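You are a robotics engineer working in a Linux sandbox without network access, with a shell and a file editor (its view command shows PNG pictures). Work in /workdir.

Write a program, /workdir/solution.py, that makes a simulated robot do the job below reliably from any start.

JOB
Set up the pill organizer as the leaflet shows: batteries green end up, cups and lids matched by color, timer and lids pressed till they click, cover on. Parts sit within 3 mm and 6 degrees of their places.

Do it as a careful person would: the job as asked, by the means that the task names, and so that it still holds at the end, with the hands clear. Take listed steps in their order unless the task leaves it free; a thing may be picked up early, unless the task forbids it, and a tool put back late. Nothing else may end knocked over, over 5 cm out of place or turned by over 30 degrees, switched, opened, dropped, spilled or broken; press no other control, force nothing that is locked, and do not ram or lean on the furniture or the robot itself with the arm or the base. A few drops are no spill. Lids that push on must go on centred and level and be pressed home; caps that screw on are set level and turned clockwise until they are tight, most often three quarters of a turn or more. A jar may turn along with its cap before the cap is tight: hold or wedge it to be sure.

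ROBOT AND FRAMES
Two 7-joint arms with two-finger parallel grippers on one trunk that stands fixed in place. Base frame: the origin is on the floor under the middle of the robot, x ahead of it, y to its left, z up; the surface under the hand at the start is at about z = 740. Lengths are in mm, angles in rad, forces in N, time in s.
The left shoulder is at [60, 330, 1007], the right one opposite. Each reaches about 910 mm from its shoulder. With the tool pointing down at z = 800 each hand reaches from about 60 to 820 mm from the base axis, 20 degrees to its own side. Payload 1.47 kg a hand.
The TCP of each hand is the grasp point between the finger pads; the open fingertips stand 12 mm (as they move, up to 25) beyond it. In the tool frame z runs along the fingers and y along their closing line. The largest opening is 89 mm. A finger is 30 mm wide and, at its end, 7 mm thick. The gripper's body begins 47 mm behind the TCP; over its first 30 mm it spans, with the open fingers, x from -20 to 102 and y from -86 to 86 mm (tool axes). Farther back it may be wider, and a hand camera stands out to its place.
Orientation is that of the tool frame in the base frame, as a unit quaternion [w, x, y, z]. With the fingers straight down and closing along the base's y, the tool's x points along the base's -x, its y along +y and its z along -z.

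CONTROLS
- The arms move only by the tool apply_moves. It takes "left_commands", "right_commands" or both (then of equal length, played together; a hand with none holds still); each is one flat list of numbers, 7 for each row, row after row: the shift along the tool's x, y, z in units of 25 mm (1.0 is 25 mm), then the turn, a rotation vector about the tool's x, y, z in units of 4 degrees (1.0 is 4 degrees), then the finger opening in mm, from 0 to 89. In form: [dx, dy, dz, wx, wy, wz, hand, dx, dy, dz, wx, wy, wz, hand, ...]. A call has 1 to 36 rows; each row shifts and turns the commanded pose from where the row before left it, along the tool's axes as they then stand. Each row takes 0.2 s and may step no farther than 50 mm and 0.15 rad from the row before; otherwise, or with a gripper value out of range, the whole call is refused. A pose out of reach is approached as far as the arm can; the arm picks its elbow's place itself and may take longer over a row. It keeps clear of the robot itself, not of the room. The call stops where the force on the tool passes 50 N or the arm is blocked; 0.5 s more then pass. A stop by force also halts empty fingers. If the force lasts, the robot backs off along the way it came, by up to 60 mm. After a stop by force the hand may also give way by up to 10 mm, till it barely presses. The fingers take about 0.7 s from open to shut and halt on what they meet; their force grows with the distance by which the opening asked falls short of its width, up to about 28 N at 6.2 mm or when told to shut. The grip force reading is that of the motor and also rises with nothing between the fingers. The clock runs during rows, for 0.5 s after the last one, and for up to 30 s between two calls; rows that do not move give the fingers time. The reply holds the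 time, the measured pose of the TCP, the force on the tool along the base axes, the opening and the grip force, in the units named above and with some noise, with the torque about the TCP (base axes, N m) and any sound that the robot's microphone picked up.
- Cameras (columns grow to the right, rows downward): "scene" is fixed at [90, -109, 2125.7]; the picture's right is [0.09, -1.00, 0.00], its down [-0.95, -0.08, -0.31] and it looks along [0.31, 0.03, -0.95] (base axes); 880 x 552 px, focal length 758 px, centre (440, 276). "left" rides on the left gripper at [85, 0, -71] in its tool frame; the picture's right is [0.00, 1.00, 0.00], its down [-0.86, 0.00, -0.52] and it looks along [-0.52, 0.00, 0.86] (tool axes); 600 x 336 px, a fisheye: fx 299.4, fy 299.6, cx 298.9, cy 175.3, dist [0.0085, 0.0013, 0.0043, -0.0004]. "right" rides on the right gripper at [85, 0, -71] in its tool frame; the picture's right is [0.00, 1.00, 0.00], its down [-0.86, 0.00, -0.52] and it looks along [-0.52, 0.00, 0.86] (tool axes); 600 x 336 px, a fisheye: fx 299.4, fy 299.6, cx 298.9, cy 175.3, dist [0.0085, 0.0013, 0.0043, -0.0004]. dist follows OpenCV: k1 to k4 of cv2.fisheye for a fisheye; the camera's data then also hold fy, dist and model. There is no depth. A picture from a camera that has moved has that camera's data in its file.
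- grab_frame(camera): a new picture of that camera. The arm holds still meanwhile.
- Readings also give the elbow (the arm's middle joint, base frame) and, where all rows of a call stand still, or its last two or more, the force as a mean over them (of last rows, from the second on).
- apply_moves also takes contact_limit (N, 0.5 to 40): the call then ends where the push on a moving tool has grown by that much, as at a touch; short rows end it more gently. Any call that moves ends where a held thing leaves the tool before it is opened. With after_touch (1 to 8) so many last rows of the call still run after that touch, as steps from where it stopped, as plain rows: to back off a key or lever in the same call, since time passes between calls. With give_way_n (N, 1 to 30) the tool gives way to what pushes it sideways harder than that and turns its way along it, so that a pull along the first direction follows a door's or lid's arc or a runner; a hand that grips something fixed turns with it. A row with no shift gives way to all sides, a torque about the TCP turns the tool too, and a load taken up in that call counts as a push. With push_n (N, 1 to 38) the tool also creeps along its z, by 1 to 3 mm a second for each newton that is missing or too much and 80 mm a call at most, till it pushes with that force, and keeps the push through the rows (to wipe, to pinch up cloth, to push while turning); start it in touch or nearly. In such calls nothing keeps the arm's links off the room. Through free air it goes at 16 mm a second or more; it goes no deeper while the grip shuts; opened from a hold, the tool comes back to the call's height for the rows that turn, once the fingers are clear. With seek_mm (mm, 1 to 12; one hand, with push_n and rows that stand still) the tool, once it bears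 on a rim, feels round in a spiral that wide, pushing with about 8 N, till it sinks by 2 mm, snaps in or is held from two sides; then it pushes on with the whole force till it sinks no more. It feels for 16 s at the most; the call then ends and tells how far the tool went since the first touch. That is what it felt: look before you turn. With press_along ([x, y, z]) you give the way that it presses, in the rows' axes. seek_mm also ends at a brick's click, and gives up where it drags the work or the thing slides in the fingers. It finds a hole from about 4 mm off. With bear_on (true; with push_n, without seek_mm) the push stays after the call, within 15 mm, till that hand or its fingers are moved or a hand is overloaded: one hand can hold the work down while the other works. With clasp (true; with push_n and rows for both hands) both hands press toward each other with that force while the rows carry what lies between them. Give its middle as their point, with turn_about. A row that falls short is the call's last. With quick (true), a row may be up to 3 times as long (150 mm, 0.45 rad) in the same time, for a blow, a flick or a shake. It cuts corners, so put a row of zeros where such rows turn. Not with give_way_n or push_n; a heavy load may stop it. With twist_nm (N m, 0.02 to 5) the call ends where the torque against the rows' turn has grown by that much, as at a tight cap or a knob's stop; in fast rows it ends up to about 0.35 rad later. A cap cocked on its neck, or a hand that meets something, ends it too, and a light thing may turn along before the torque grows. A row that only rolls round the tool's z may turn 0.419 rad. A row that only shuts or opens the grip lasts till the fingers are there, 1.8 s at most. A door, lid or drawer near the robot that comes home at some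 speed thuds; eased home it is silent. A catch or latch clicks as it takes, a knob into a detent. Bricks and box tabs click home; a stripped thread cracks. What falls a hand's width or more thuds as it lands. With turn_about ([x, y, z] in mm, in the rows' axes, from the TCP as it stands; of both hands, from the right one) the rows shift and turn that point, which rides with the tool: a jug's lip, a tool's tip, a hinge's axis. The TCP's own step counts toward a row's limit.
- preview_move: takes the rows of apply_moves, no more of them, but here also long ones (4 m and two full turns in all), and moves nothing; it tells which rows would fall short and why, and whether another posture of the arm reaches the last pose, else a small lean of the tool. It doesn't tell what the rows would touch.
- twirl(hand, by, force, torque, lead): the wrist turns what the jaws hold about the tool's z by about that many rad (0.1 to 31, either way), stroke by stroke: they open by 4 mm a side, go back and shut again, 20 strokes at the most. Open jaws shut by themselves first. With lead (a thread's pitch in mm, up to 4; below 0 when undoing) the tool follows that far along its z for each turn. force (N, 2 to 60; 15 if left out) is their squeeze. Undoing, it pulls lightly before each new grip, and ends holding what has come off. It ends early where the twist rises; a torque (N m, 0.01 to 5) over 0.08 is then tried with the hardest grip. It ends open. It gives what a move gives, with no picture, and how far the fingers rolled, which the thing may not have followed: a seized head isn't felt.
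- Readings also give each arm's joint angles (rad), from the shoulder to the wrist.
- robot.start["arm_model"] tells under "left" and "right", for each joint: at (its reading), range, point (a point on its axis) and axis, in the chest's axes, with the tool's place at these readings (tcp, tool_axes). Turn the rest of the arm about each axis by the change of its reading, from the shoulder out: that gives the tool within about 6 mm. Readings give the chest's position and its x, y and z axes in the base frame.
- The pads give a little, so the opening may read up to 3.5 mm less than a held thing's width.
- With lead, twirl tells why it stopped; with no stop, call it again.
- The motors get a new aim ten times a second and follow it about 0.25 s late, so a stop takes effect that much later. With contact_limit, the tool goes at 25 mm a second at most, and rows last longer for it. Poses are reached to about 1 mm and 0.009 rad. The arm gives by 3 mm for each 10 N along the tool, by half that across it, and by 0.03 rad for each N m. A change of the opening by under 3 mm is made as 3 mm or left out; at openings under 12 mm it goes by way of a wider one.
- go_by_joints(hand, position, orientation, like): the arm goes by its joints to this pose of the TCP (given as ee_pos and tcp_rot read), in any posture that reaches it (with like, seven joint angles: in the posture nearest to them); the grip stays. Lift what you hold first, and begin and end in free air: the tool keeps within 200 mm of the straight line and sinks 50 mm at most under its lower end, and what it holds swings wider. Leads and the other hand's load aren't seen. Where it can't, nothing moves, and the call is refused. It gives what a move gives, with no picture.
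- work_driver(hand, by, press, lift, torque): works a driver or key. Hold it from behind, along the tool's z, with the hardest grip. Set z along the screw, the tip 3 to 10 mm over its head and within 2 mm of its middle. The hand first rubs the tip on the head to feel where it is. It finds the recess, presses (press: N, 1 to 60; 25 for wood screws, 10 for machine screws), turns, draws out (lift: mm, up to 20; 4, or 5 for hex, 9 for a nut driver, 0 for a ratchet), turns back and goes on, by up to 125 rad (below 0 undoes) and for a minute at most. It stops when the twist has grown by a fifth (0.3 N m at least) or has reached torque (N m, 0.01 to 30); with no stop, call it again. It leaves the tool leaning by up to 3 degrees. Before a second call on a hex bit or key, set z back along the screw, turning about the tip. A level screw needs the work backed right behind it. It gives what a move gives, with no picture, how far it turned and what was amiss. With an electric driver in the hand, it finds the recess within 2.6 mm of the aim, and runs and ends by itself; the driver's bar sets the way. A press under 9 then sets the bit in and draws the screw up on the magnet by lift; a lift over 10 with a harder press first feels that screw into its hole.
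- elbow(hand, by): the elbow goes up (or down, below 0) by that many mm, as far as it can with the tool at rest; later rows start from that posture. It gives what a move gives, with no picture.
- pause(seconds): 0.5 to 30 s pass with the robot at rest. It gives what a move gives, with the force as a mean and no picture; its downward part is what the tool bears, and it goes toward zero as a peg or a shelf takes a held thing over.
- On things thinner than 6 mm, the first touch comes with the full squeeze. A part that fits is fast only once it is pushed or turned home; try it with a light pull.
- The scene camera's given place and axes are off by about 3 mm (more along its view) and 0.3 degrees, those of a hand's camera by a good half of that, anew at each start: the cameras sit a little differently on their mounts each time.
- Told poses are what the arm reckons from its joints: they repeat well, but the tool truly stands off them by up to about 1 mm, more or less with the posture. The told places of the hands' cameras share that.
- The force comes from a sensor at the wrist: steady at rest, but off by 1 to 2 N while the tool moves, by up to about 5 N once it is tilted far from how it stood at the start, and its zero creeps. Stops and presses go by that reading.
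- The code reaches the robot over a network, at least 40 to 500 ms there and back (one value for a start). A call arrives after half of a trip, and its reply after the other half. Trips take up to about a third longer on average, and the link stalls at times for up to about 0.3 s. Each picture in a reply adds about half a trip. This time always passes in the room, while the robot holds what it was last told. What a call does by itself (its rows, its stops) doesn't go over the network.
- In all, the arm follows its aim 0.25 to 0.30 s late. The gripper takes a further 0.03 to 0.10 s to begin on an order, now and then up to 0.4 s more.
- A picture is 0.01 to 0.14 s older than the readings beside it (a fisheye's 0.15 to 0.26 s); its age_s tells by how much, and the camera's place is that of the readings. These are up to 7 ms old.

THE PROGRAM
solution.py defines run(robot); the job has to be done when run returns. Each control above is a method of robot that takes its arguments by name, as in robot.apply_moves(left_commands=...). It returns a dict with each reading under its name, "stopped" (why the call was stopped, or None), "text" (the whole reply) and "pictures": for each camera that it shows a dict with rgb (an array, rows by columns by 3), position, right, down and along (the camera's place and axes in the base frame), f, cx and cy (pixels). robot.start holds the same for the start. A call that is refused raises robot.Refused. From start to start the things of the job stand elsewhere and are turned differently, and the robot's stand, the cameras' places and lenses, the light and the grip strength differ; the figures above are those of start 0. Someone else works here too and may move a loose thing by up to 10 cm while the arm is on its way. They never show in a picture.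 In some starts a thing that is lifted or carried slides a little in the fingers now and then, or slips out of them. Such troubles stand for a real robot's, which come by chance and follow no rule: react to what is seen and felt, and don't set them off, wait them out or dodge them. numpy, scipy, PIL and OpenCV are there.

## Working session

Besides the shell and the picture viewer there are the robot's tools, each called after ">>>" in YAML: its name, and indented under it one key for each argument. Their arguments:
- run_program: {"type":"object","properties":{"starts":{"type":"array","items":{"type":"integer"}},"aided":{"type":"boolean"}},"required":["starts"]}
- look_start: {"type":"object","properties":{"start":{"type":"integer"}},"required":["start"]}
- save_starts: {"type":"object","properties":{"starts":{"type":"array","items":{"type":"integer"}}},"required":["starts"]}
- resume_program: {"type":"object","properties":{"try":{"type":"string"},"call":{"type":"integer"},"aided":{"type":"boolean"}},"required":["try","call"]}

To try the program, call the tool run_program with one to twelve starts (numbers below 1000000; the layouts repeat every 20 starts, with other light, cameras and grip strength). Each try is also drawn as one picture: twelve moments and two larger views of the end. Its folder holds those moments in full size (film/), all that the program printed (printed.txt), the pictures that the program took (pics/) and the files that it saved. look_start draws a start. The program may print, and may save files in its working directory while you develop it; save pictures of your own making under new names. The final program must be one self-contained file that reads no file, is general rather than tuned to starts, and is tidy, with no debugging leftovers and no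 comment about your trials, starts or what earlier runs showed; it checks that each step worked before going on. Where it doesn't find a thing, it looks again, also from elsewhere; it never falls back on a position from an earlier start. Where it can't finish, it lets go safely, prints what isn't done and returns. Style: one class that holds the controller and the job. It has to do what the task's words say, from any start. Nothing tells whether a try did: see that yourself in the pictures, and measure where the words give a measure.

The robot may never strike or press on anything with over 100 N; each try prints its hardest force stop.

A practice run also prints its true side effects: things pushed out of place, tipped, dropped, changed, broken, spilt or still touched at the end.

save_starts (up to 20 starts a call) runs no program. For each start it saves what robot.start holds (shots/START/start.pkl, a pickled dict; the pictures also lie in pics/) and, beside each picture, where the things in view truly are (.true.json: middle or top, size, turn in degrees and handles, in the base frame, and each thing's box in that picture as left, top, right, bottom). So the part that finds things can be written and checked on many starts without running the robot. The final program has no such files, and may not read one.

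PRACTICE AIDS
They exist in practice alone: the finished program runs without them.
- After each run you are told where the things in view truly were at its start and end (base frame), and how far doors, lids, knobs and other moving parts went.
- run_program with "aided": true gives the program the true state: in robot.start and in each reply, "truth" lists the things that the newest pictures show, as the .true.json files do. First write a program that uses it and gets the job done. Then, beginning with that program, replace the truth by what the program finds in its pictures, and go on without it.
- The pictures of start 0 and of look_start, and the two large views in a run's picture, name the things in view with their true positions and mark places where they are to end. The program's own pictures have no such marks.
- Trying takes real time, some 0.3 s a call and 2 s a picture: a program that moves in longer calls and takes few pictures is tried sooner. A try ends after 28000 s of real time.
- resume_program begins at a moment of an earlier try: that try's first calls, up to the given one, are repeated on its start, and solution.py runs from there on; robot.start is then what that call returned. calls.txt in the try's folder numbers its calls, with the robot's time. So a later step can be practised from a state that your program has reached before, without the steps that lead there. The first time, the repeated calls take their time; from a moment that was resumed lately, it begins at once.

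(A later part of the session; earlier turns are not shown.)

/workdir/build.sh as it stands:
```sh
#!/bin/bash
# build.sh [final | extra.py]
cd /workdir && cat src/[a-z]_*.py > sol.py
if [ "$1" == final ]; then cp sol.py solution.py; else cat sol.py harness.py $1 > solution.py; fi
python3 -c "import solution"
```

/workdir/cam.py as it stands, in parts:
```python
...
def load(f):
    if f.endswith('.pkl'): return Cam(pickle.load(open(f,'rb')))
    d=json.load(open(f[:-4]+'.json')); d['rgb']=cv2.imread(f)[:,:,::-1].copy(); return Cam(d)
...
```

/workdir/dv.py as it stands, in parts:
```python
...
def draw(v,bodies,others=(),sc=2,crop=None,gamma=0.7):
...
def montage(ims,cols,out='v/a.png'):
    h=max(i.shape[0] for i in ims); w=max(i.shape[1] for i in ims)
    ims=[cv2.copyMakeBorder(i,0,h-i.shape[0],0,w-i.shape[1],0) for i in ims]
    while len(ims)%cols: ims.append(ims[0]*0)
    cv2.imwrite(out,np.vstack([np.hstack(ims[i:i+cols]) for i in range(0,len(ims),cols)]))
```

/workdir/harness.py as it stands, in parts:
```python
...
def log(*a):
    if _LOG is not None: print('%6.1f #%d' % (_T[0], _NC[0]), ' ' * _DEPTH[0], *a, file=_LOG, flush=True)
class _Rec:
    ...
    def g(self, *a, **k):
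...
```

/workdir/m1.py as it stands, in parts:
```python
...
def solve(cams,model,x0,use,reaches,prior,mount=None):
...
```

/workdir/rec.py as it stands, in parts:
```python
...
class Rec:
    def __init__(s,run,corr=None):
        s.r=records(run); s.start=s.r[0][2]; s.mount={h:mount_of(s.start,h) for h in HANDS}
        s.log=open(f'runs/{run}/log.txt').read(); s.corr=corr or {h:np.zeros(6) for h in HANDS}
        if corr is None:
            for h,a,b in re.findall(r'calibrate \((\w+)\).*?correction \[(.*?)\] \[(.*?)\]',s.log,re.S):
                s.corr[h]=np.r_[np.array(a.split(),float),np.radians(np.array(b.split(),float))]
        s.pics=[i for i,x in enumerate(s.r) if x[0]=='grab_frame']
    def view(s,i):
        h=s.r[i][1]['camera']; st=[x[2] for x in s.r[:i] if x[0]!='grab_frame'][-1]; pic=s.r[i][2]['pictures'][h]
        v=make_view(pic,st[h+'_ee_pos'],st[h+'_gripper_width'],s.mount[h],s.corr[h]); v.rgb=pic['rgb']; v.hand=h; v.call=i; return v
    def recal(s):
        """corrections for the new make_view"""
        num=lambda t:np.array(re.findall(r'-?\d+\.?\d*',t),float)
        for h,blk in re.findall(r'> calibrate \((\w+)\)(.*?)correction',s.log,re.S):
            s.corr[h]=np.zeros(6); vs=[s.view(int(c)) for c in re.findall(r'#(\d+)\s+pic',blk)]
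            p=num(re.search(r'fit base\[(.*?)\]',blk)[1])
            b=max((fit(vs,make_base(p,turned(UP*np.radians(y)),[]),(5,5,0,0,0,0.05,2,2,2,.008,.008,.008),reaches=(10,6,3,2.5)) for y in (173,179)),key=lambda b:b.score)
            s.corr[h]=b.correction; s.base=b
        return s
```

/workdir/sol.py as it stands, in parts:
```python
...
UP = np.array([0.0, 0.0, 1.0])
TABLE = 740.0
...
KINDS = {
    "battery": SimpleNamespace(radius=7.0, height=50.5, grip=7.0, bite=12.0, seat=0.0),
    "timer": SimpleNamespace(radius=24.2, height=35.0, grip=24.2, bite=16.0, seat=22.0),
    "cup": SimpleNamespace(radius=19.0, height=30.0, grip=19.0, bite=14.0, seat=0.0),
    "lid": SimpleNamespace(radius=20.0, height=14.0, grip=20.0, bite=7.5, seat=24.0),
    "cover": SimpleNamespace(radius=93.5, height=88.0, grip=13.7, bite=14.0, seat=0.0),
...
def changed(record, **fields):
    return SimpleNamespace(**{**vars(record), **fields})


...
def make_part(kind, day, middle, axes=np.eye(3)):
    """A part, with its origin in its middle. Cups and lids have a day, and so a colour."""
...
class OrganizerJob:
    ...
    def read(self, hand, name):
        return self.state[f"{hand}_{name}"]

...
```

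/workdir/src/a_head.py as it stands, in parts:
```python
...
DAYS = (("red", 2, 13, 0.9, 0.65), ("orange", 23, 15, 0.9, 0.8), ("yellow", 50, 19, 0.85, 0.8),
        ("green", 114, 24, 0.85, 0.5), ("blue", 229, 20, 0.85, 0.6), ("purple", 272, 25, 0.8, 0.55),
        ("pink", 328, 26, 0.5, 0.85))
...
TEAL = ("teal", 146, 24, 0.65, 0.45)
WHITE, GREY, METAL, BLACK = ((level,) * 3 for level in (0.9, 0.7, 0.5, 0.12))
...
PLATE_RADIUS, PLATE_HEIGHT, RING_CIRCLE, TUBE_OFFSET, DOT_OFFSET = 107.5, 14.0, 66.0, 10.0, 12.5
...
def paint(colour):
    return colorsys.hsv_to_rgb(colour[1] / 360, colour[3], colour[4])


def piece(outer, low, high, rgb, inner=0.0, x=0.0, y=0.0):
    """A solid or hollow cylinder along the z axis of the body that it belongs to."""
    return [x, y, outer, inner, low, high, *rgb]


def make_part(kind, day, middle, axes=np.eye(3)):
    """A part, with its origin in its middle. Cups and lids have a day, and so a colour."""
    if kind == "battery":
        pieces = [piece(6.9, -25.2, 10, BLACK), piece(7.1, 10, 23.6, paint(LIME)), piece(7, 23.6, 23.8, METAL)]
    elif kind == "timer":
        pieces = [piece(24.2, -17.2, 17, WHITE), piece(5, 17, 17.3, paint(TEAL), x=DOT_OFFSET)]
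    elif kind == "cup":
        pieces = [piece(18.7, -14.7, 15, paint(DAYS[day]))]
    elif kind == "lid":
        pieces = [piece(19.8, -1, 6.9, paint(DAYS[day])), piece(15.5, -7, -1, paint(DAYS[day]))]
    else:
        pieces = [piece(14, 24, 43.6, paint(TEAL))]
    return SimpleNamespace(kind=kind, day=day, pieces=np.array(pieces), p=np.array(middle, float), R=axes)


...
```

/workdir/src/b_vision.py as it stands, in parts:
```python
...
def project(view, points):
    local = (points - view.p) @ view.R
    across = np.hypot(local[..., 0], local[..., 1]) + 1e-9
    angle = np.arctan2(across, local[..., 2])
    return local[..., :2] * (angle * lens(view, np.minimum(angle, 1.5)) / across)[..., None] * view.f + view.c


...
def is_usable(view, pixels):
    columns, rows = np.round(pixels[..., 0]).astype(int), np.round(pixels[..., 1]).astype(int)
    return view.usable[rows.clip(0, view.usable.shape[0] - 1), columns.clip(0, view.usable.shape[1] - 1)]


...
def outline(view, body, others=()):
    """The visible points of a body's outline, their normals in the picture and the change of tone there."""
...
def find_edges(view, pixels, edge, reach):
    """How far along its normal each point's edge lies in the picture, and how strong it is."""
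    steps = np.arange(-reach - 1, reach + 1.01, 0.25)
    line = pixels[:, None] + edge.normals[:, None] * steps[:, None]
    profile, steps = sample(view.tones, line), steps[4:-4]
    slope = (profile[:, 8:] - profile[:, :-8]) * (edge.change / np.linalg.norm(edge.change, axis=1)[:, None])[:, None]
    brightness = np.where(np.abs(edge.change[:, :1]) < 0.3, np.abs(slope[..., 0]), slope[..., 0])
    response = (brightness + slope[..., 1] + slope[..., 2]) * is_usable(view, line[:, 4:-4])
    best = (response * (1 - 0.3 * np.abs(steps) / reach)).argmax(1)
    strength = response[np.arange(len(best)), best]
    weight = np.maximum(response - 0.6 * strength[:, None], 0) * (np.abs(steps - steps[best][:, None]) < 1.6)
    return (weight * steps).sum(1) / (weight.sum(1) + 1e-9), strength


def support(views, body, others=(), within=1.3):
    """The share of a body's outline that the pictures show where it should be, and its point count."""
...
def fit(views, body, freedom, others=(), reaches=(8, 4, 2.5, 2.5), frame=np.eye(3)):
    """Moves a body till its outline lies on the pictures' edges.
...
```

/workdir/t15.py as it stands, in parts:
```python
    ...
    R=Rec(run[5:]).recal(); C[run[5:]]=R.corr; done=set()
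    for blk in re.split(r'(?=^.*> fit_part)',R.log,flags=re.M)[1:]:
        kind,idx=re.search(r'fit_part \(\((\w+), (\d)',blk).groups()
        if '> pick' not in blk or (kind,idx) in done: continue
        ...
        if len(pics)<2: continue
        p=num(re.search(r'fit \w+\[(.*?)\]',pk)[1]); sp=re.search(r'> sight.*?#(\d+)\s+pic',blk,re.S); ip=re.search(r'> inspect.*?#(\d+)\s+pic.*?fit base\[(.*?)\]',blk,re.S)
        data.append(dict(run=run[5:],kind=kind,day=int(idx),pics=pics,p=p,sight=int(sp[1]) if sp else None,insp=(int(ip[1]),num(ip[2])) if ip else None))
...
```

View /workdir/v/a.png

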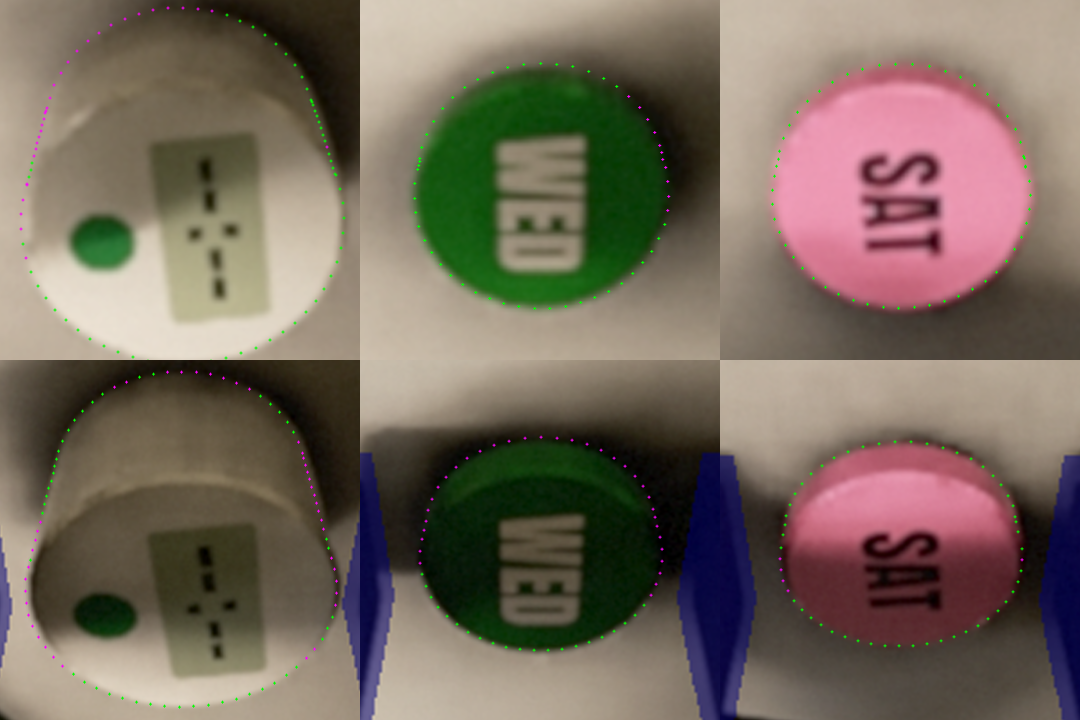

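```bash
cd /workdir && python3 - <<'EOF'
s=open('src/b_vision.py').read()
s=s.replace('''    """How far along its normal each point's edge lies in the picture, and how strong it is."""''','''    """How far along its normal each point's edge lies in the picture, and its strength for the light there."""''')
s=s.replace('''    return (weight * steps).sum(1) / (weight.sum(1) + 1e-9), strength
''','''    light = np.minimum(profile[..., 0].mean(1) * 1.5 + 0.15, 1)
    return (weight * steps).sum(1) / (weight.sum(1) + 1e-9), strength / light
''')
open('src/b_vision.py','w').write(s)
EOF
./build.sh && cat > t16.py <<'EOF'
from rec import *
import sys
data,C=pickle.load(open('v/picks.pkl','rb'))
kind=sys.argv[1]; items=[]; cur=None
for d in [d for d in data if d['kind']==kind][::int(sys.argv[2])]:
    if d['run']!=cur: R=Rec(d['run'],C[d['run']]); cur=d['run']
    vs=[R.view(c) for c in d['pics'][:2]]
    for v in vs: v.hsv=None; v.rgb=None
    items.append((d,vs))
def shape(d,t):
    part=make_part(kind,d['day'],np.r_[d['p'][:2],TABLE+KINDS[kind].height/2]); part.pieces=part.pieces[:1 if kind=='timer' else None].copy()
    part.pieces[0,[2,4,5]]+=t; 
    if kind=='lid': part.pieces[1,5]=part.pieces[0,4]
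    return part
t=np.zeros(3)
for it in range(4):
    JJ=np.eye(3)*1e-3; Jr=np.zeros(3); sc=[]; dz=[]
    for d,vs in items:
        p0=shape(d,t); p=fit(vs,p0,(2,2,0.4),(),(5,3,2.5)); sc.append([support([v],p)[0] for v in vs]); dz.append(p.p[2]-p0.p[2])
        if p.score<0.4: continue
        J=[];r=[];W=[]
        for v in vs:
            e=outline(v,p); P=e.points; px=project(v,p.p+P); off,st=find_edges(v,px,e,2.5)
            rad,lo,hi=p.pieces[0,[2,4,5]]; own=np.abs(np.hypot(P[:,0],P[:,1])-rad)<0.01
            moves=[np.c_[P[:,:2]/rad,0*P[:,0]]*own[:,None],UP*(own&(np.abs(P[:,2]-lo)<.01))[:,None],UP*(own&(np.abs(P[:,2]-hi)<.01))[:,None],*np.eye(3)]
            J.append(np.array([((project(v,p.p+P+0.01*m)-px)*e.normals).sum(1)/0.01 for m in moves]).T); r.append(off); W.append(np.clip(st/.2,0,1)**2/(1+(off/.8)**2))
        J,r,W=np.vstack(J),np.concatenate(r),np.concatenate(W); H=J.T@(J*W[:,None]); g=J.T@(W*r); H[5,5]+=1/.16; g[5]-=dz[-1]/.16
        K=H[:3,3:]@np.linalg.inv(H[3:,3:]); JJ+=H[:3,:3]-K@H[3:,:3]; Jr+=g[:3]-K@g[3:]
    sc=np.array(sc); print(kind,len(items),'dims',shape(d,t).pieces[0,[2,4,5]],'score',sc.mean(0),np.sort(sc[:,1])[:5],'dz %.2f %.2f'%(np.mean(dz),np.std(dz)))
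    t+=np.linalg.solve(JJ,Jr)
EOF
for a in "lid 2" "timer 1" "cup 3" "cover 1"; do python3 t16.py $a | sed -n '1p;4p'; done
```

```text
lid 42 dims [19.8 -1.   6.9] score [0.84 0.74] [0.38 0.54 0.58 0.6  0.6 ] dz -0.69 0.20
lid 42 dims [19.73 -2.19  5.76] score [0.85 0.78] [0.57 0.62 0.65 0.68 0.71] dz 0.01 0.24
timer 11 dims [ 24.2 -17.2  17. ] score [0.72 0.79] [0.69 0.7  0.74 0.78 0.78] dz -0.44 0.19
timer 11 dims [ 24.39 -16.74  15.87] score [0.74 0.84] [0.78 0.8  0.8  0.81 0.83] dz 0.03 0.19
cup 28 dims [ 18.7 -14.7  15. ] score [0.88 0.85] [0.72 0.73 0.76 0.76 0.78] dz 0.14 0.33
cup 28 dims [ 18.83 -13.83  15.04] score [0.87 0.83] [0.65 0.65 0.69 0.71 0.72] dz 0.01 0.32
cover 12 dims [14.  24.  43.6] score [0.64 0.6 ] [0.56 0.57 0.58 0.59 0.59] dz -0.43 0.15
cover 12 dims [14.18 23.05 41.82] score [0.68 0.6 ] [0.57 0.58 0.58 0.58 0.59] dz 0.02 0.18
```

```bash
cd /workdir && python3 - <<'EOF'
s=open('src/a_head.py').read()
s=s.replace('piece(24.2, -17.2, 17, WHITE), piece(5, 17, 17.3, paint(TEAL), x=DOT_OFFSET)','piece(24.4, -16.8, 15.9, WHITE), piece(5, 15.9, 16.2, paint(TEAL), x=DOT_OFFSET)')
s=s.replace('piece(18.7, -14.7, 15, paint','piece(18.8, -14.2, 15, paint')
s=s.replace('piece(19.8, -1, 6.9, paint(DAYS[day])), piece(15.5, -7, -1, paint','piece(19.75, -2.1, 5.8, paint(DAYS[day])), piece(15.5, -7, -2.1, paint')
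s=s.replace('piece(14, 24, 43.6, paint','piece(14.2, 23, 41.9, paint')
open('src/a_head.py','w').write(s)
EOF
./build.sh; for f in runs/011_*/log.txt; do grep -B9 "^.*\. apply.*held thing left" $f | grep -E "> (sight|clear_hands|pick|seat)|held [a-z]|apply" | tail -3 | cut -c1-100 | sed "s/^/${f:15:2} /" | tr -s ' '; done; grep -h "fell short" -B2 runs/011_start{1,4}/log.txt | grep apply | cut -c1-190| tr -s ' '
```

```text
 722.5 #339 . apply l 17 [482.6, -80.4, 822.8] w 37.2 F [-1.6, -1.1, 8.5] j [ 0.5 0.6 0.3 1.7 -0.2 0.9 0.1] 
 724.2 #340 . apply l 5 [482.6, -81.2, 822.4] w 37.2 F [-1.4, -2.3, 16.2] j [ 0.5 0.6 0.3 1.7 -0.2 0.9 0.1] 
 797.2 #375 . apply l 17 [482.1, -81.4, 823.8] w 36.8 F [-2.1, -0.8, 9.9] j [ 0.6 0.6 0.3 1.7 -0.2 0.9 0.1] 
 798.9 #376 . apply l 5 [483.5, -81.8, 822.8] w 36.8 F [-2.3, -2.0, 18.0] j [ 0.5 0.6 0.3 1.7 -0.2 0.9 0.1] 
 858.0 #381 . apply r 9 [609.9, -128.7, 822.0] w 39.1 F [-1.2, -1.1, 6.6] j [ 0.1 0.6 0.3 1.7 -0.2 0.9 0.1] 
 859.9 #382 . apply r 5 [609.9, -128.4, 821.8] w 39.1 F [-0.2, -1.0, 9.6] j [ 0.1 0.6 0.3 1.7 -0.2 0.9 0.2] 
 951.7 #425 . apply r 9 [611.1, -127.4, 821.7] w 39.1 F [-0.8, -1.0, 6.5] j [ 0.1 0.6 0.3 1.7 -0.2 0.9 0.1] 
 953.6 #426 . apply r 5 [611.2, -127.5, 821.5] w 39.1 F [-0.6, -0.6, 11.2] j [ 0.1 0.6 0.3 1.7 -0.2 0.9 0.1] sed: -e expression #1, char 6: unknown option to 's'
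sed: -e expression #1, char 8: unknown option to 's'
sed: -e expression #1, char 8: unknown option to 's'
sed: -e expression #1, char 8: unknown option to 's'
sed: -e expression #1, char 8: unknown option to 's'
sed: -e expression #1, char 6: unknown option to 's'
sed: -e expression #1, char 6: unknown option to 's'
sed: -e expression #1, char 6: unknown option to 's'
sed: -e expression #1, char 6: unknown option to 's'
sed: -e expression #1, char 6: unknown option to 's'
sed: -e expression #1, char 6: unknown option to 's'
sed: -e expression #1, char 6: unknown option to 's'
```

```bash
cd /workdir && cat > slips.py <<'EOF'
from rec import *
import sys
num=lambda s:np.array(re.findall(r'-?\d+\.?\d*',s),float)
ims=[]
for f in sorted(glob.glob('runs/011_*/log.txt'))+['runs/010_start16/log.txt']:
    run=f.split('/')[1]; L=open(f).read().split('\n'); R=None
    for i,l in enumerate(L):
        if '. apply' in l and 'held thing left' in l:
            c=int(re.search(r'#(\d+)',l)[1]); pos=num(re.search(r'\[(.*?)\]',l)[1]); step=[x for x in L[:i] if '> fit_part' in x][-1].split('((')[1]
            pk=[x for x in L[:i] if '> pick' in x][-1]; t0=float([x for x in L[:i] if '> place' in x][-1].split()[0])
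            print(run,c,step,pos,'dt %.1f'%(float(l.split()[0])-t0),[x.split()[3] for x in L[:i] if ' > ' in x][-1])
            R=R or Rec(run); vs=[R.view(k) for k in R.pics if k>c][:8]; q=np.r_[pos[:2],750]
            v=min(vs,key=lambda v:np.linalg.norm(project(v,q)-v.c)+np.linalg.norm(v.p-q)/2+1000*(not is_usable(v,project(v,q))))
            im=draw(v,[],sc=1.6,crop=(q,100)); cv2.drawMarker(im,(160,160),(255,255,0),0,10); cv2.putText(im,run[9:]+' '+step,(4,16),0,0.55,(255,0,0),2); ims.append(im)
montage(ims,3)
EOF
python3 slips.py
```

```text
011_start1 168 cup, 0)) [459.7 -26.8 816.4] dt 22.9 sight
011_start1 306 cup, 4)) [591.2 -66.2 852.4] dt 23.3 sight
011_start11 269 lid, 0)) [ 499.5 -292.8  830.5] dt 2.7 sight
011_start12 285 lid, 4)) [ 500.4 -211.1  854.5] dt 1.7 sight
011_start12 316 lid, 4)) [515.3 -91.  855. ] dt 3.1 sight
011_start4 338 lid, 4)) [ 632.3 -123.5  830.7] dt 3.8 sight
011_start7 131 timer, 0)) [ 361.9 -469.4  859.4] dt 2.0 sight
011_start7 399 lid, 6)) [ 419.1 -117.5  835. ] dt 3.1 sight
010_start16 49 battery, 0)) [ 612.3 -184.8  859.7] dt 3.5 sight
```

View /workdir/v/a.png

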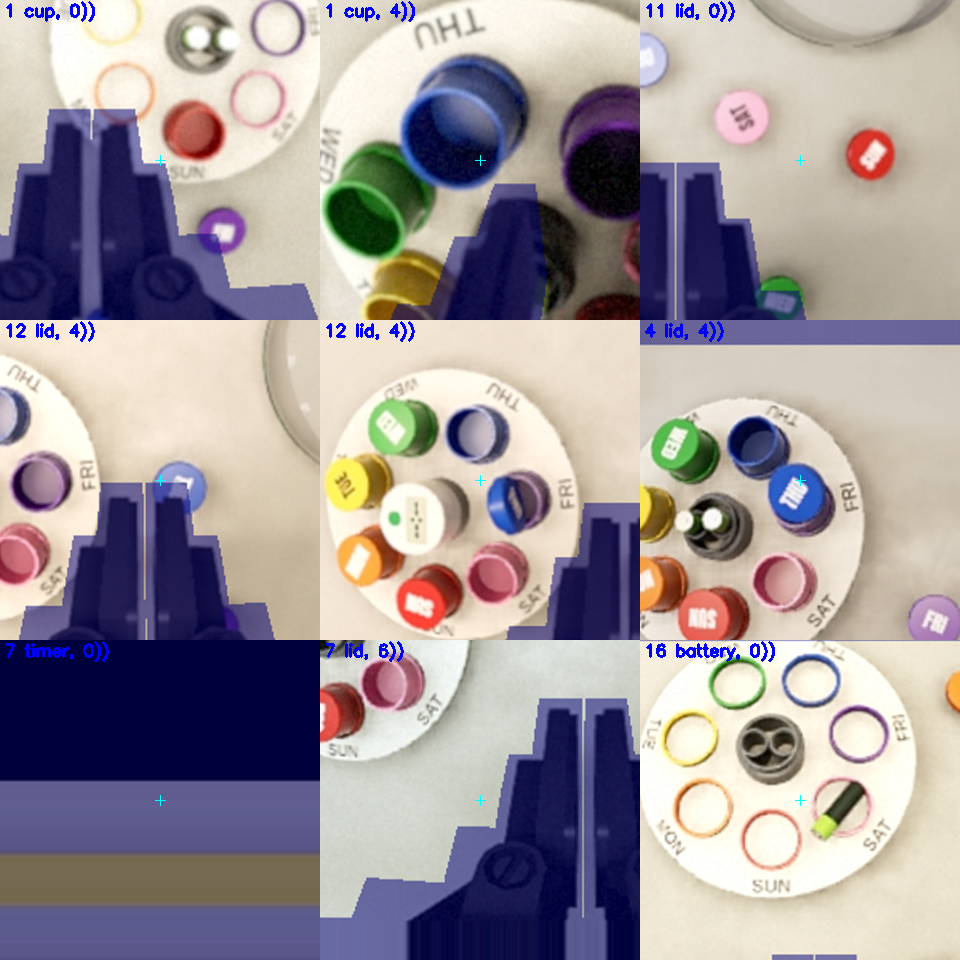

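```bash
cd /workdir && cat > t17.py <<'EOF'
from rec import *
num=lambda s:np.array(re.findall(r'-?\d+\.?\d*',s),float)
data,C=pickle.load(open('v/picks.pkl','rb')); S={k:[] for k in KINDS}; odd=[]
for run in C:
    R=Rec(run,C[run])
    for blk in re.split(r'(?=^.*> fit_part)',R.log,flags=re.M)[1:]:
        kind,idx=re.search(r'fit_part \(\((\w+), (\d)',blk).groups()
        if '> pick' not in blk: continue
        pk=blk.split('> pick')[1]; pics=[int(c) for c in re.findall(r'#(\d+)\s+pic',pk.split('> inspect')[0])]
        if len(pics)<4: continue
        vs=[R.view(c) for c in pics[:4]]; p=num(re.search(r'fit \w+\[(.*?)\]',pk)[1])
        part=make_part(kind,int(idx),p); part.pieces=part.pieces[:1 if kind=='timer' else None]
        part=fit(vs[:2],part,(2,2,.4),(),(5,3,2.5)); t=vs[1].tool; hp=(part.p-t.p)@t.R*[1,0,1]; hR=t.R.T
        for n,v in enumerate(vs[2:]):
            b=changed(part,p=v.tool.p+v.tool.R@hp,R=v.tool.R@hR); fr=v.tool.R
            a=fit([v],b,(1,1,0),(),(6,3,2.5),fr); w=fit([v],b,(3,1,3,0,0.1),(),(12,8,5,3,2.5),fr)
            d=(w.p-b.p)@fr; lean=np.degrees(Rotation.from_matrix(w.R@b.R.T).as_rotvec()@fr[:,1]); S[kind].append([a.score,*((a.p-b.p)@fr)[:2],d[0],d[2],lean])
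            if a.score<0.5 or np.linalg.norm(d)>2.5 or abs(lean)>4: odd.append((run,v.call,kind,idx,n,'%.2f %.2f'%(a.score,w.score),(a.p-b.p)@fr,d,round(lean,1),draw(v,[b],sc=1.5,crop=(b.p+b.R[:,2]*(30 if kind=='cover' else 0),75))))
for k in S: print(k,len(S[k]),np.median(S[k],0),np.std(S[k],0))
for o in odd[:18]: print(*o[:-1])
montage([o[-1] for o in odd[:10]],5)
EOF
python3 t17.py; grep -A22 "> take_stock" runs/011_start9/log.txt | sed -n '2,20p' | cut -c14-70 | tr -s ' ' | tr '\n' ';'
```

```text
battery 48 [ 0.7   0.1   0.13 -1.47  2.22  0.56] [0.08 0.32 0.4  0.55 0.69 0.51]
timer 40 [ 0.82  0.2   0.15  0.21  0.33 -0.58] [0.06 0.25 0.12 1.12 1.66 2.98]
cup 192 [0.8  0.21 0.11 0.02 0.18 0.1 ] [0.15 0.37 0.16 1.21 1.13 0.99]
lid 198 [ 0.79 -0.    0.14 -0.07  0.12 -0.01] [0.26 0.28 0.18 0.95 0.45 1.04]
cover 26 [ 0.66  0.36  0.2  -0.87  0.28 -1.72] [0.04 0.26 0.13 0.35 0.42 0.64]
011_start1 49 battery 0 1 0.50 0.62 [ 0.19 -0.43 -0.  ] [-1.76 -0.08  2.69] 1.6
011_start1 62 battery 1 0 0.57 0.63 [-0.15  0.25 -0.  ] [-1.99  0.3   2.49] 0.4
011_start1 318 cup 5 1 0.39 0.44 [ 0.28  0.03 -0.  ] [ 0.74  0.05 -0.38] -2.6
011_start1 349 cup 6 1 0.00 0.00 [ 0.01 -0.02  0.  ] [ 0.07 -0.02  0.03] 0.0
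011_start1 443 lid 3 0 0.00 0.00 [-0.01  0.01 -0.  ] [-0.07  0.01 -0.05] 0.0
011_start1 445 lid 3 1 0.07 0.04 [-0.17  0.01 -0.  ] [-0.26  0.01 -0.17] 0.2
011_start1 476 lid 4 0 0.00 0.00 [-0.    0.01  0.  ] [ 0.01  0.01 -0.  ] 0.0
011_start1 478 lid 4 1 0.04 0.08 [-0.21 -0.03 -0.  ] [5.1  1.79 0.22] -0.3
011_start10 64 battery 1 0 0.70 0.73 [0.75 0.53 0.  ] [-1.21  0.35  2.48] 0.8
011_start10 66 battery 1 1 0.53 0.70 [ 0.5   0.13 -0.  ] [-1.62  0.21  2.91] 1.6
011_start10 215 cup 3 1 0.34 0.63 [ 0.75  0.02 -0.  ] [-1.48  0.03  1.67] 0.4
011_start10 264 cup 3 1 0.36 0.72 [ 0.3  -0.12 -0.  ] [-1.54 -0.11  1.3 ] 0.8
011_start10 424 lid 5 0 0.03 0.03 [ 0.03  0.04 -0.  ] [-0.17 -0.08  0.  ] 0.0
011_start10 426 lid 5 1 0.00 0.00 [0. 0. 0.] [0.01 0.   0.01] -0.0
011_start11 63 battery 1 0 0.67 0.71 [ 0.48 -0.48  0.  ] [-1.34 -0.4   2.31] 1.1
011_start11 274 lid 0 1 0.00 0.00 [-0.01 -0.02  0.  ] [1.75 0.41 0.04] -0.8
011_start11 352 lid 3 1 0.43 0.70 [0.02 0.3  0.  ] [-4.12  0.41  2.07] 5.5
011_start12 47 battery 0 0 0.81 0.82 [0.09 0.5  0.  ] [-1.49  0.51  2.17] 1.0
base base[ 546.74 -164.13 754. ] l0.0 s0.97/10688 clutt; battery[486.09 128.37 765.2 ] l0.0 s0.93/719; battery[441.05 183.83 765.2 ] l0.0 s0.90/619; cup5[534.33 25.04 755. ] l0.0 s0.98/710; cup2[363.89 -22.88 755. ] l0.0 s0.99/628; cup4[442.34 7.61 755. ] l0.0 s0.98/577; cup0[381.88 112.13 755. ] l0.0 s0.98/512; cup3[545.76 117.97 755. ] l0.0 s0.97/513; cup1[501.21 201.16 755. ] l0.0 s0.96/471; cup6[606.98 -3.68 755. ] l0.0 s0.62/648; lid5[ 380.66 -226.24 747. ] l0.0 s0.95/417; lid1[ 513.69 -438.7 747. ] l0.0 s0.96/294; lid4[ 582. -324.3 747. ] l0.0 s0.93/423; lid6[ 381.77 -478.07 747. ] l0.0 s0.97/252; lid2[ 438.71 -406.01 747. ] l0.0 s0.91/295; lid3[ 330.93 -560.83 747. ] l0.0 s0.95/208; lid0[ 291.14 -632.69 747.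 ] l0.0 s0.94/147; cover[ 654.99 -524.08 784. ] l0.0 s0.91/225; fit_part ((battery, 0));
```

View /workdir/v/a.png

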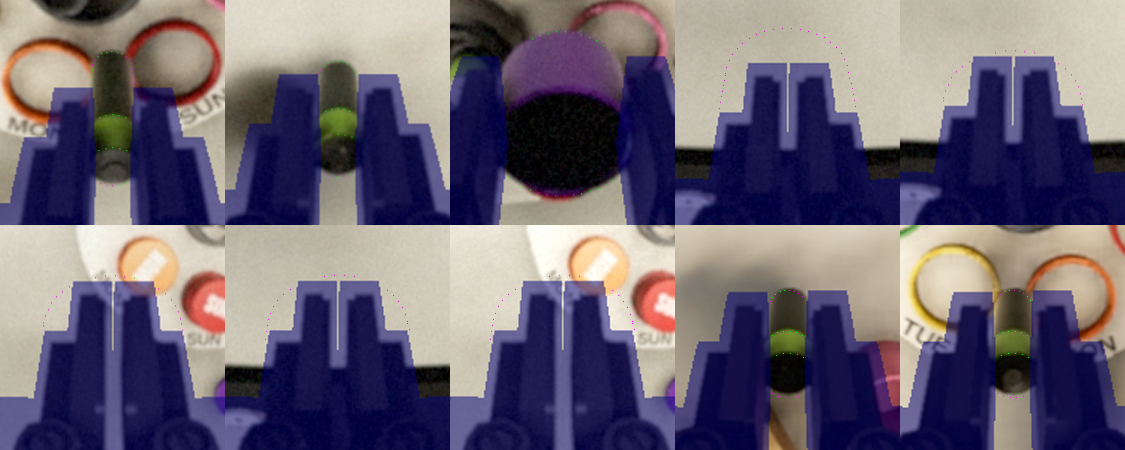

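```bash
cd /workdir && sed -i "s/if len(pics)<4: continue/if len(pics)<4 or not re.search(r'> sight.*?pic',pk.split('!')[0],re.S): continue/; s/if a.score<0.5 or np.linalg.norm(d)>2.5 or abs(lean)>4:/if a.score<0.3 or np.linalg.norm(d)>(4.6 if kind=='battery' else 2.7) or abs(lean)>4:/" t17.py && python3 t17.py | tail -n +6; cp v/a.png v/b.png
cat > t18.py <<'EOF'
from rec import *
data,C=pickle.load(open('v/picks.pkl','rb')); R=Rec('011_start9',C['011_start9'])
vs=[R.view(c) for c in R.pics[:8]]
ims=[draw(vs[i],[],sc=1) for i in (2,3)]
b=cv2.imread('v/b.png'); b=cv2.resize(b,None,fx=600/b.shape[1],fy=600/b.shape[1])
montage(ims+[draw(vs[5],[],sc=1),b],2)
EOF
python3 t18.py
```

```text
011_start11 352 lid 3 1 0.43 0.70 [0.02 0.3  0.  ] [-4.12  0.41  2.07] 5.5
011_start12 79 timer 0 0 0.76 0.59 [ 0.46 -0.18  0.  ] [-1.87  0.02  4.48] 4.7
011_start13 79 timer 0 0 0.72 0.62 [0.13 0.27 0.  ] [-2.41  0.15  4.12] 7.5
011_start13 128 timer 0 0 0.70 0.58 [0.23 0.27 0.  ] [-1.91  0.14  3.47] 7.4
011_start13 358 cup 5 0 0.76 0.47 [-1.2   0.39 -0.  ] [ 5.89  0.09 -5.01] -2.5
011_start13 406 cup 5 0 0.73 0.47 [-0.1   0.14 -0.  ] [ 6.04  0.12 -4.16] -2.5
011_start2 80 timer 0 0 0.79 0.57 [0.03 0.2  0.  ] [-3.52  0.27  5.16] 8.5
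011_start2 129 timer 0 0 0.79 0.61 [ 0.17  0.19 -0.  ] [-3.29  0.25  5.11] 8.5
011_start2 401 cup 5 0 0.60 0.61 [ 0.55 -0.03  0.  ] [ 5.68 -0.1  -3.52] 1.3
011_start3 238 cup 5 1 0.51 0.23 [-0.01  0.39 -0.  ] [-2.49  2.51 -2.87] -2.1
011_start4 80 timer 0 0 0.78 0.65 [ 0.19  0.16 -0.  ] [-2.52  0.18  4.55] 5.9
011_start4 131 timer 0 0 0.80 0.60 [ 0.19  0.05 -0.  ] [-2.28  0.07  4.06] 5.7
011_start4 225 cup 4 1 0.09 0.69 [-0.   -0.85  0.  ] [-0.39  0.09 -9.35] -1.6
011_start4 258 cup 6 1 0.39 0.78 [-1.35  0.56 -0.  ] [-3.2   0.08  2.62] 1.5
011_start8 273 cup 3 0 0.75 0.46 [ 0.07  0.23 -0.  ] [ 6.35  0.17 -4.63] 1.0
011_start8 321 cup 3 0 0.74 0.50 [ 0.41  0.14 -0.  ] [ 7.    0.2  -4.53] -0.5
011_start8 402 cup 5 1 0.40 0.62 [-2.6  0.6 -0. ] [-0.75  0.25 -3.04] 1.4
011_start8 612 lid 3 0 0.52 0.77 [ 0.11  0.26 -0.  ] [-2.21  0.17  0.77] 6.8
```

View /workdir/v/a.png

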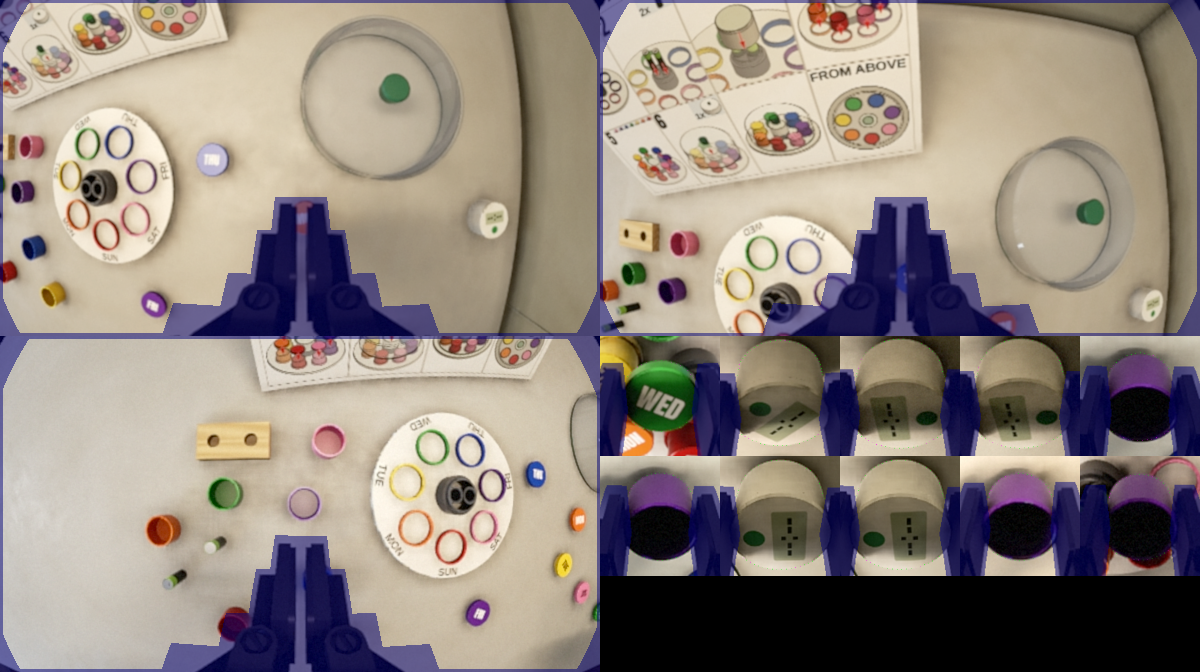

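```bash
cd /workdir && python3 summ.py 011_start1 | grep -E "cup[04]" | sed 's/pk [^h]*//; s/B[^L]*L4/L4/' | cut -c1-200; python3 - <<'EOF'
import re,subprocess,glob,numpy as np
runs=[r[5:] for r in sorted(glob.glob('runs/011_*'))]
out=subprocess.run(['python3','summ.py']+runs,capture_output=True,text=True).stdout
G={}
for l in out.split('\n'):
    if l.startswith('=='): run=l[12:]; continue
    m=re.search(r'L4\(\S+,\S+,(\S+)\)',l)
    if m: G.setdefault(l.split()[1][:3],{}).setdefault(run,[]).append(float(m[1]))
for k in('bat','lid','cov'):
    print(k,{r:[v for v in vs if abs(v-0.5)>1.3] for r,vs in G[k].items() if any(abs(v-0.5)>1.3 for v in vs)})
print('cup',{r:[v for v in vs if 1.5<v<5 or v>7.3 or v<-1.5] for r,vs in G['cup'].items()})
EOF
cat > t19.py <<'EOF'
from rec import *
data,C=pickle.load(open('v/picks.pkl','rb')); ims=[]
for run,c in(('011_start4',225),('011_start4',258),('011_start8',402),('011_start11',352)):
    R=Rec(run,C[run]); i=R.pics.index(c)
    for k in (R.pics[i-1],c):
        v=R.view(k); ims.append(draw(v,[],sc=1.7,crop=(v.tool.p+v.tool.R@[0,0,25],72)))
montage([ims[i] for i in(0,2,4,6,1,3,5,7)],4)
EOF
python3 t19.py
```

```text
#148 cup0 l t0 h-0.6,-0.1,24.9 .82/36 h-0.5,-0.1,24.9 .82/36 h-0.7,-0.0,24.9 .81/34 L4(0.1,-0.5,5.4) L11(-0.0,0.3,4.2) NOT L4(-0.7,0.9,4.0) L11(-0.5,0.7,4.2) NOT !!'the left hand was stopped: stopped 
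#189 cup0 
#239 cup4 l t5 h-1.9,-0.1,24.7 .71/37 h-2.1,0.1,24.7 .83/38 h-2.1,0.1,24.7 .80/38 h-2.1,0.1,24.7 .82/36 L4(0.0,0.3,5.3) L11(-0.3,0.1,4.6) NOT L4(0.0,0.3,5.7) L11(0.3,0.4,5.2) NOT L4(0.8,-0.1,5.7) L11(
#287 cup4 l t5 h-2.7,-0.1,24.7 .75/36 h-2.7,-0.1,24.7 .77/36 h-2.7,-0.1,24.7 .79/35 L4(-0.5,0.1,4.7) L11(-0.6,0.2,4.5) NOT L4(0.6,0.4,5.2) L11(0.3,0.0,5.0) NOT !!'the left hand was stopped: stopped in
bat {'1': [13.1], '10': [27.0], '11': [-1.8], '2': [28.1], '7': [13.1], '8': [28.3], '9': [27.7]}
lid {'1': [-2.5, -2.1], '11': [1.9], '12': [1.9], '13': [-2.0, -2.7, -2.4, -3.0, 2.0], '2': [-3.0, -2.5, -2.8, -2.6, -2.5, -2.1, -2.3, -3.1], '3': [2.6], '4': [13.8, 13.9], '6': [1.9, 1.9, 2.2, 2.0], '7': [2.1, 2.3], '8': [-2.9, -2.7], '9': [-2.3, -2.4]}
cov {'2': [2.1]}
cup {'1': [4.7], '10': [4.9], '11': [], '12': [], '13': [], '2': [], '3': [], '4': [-3.3], '6': [3.8], '7': [], '8': [], '9': [4.7]}
```

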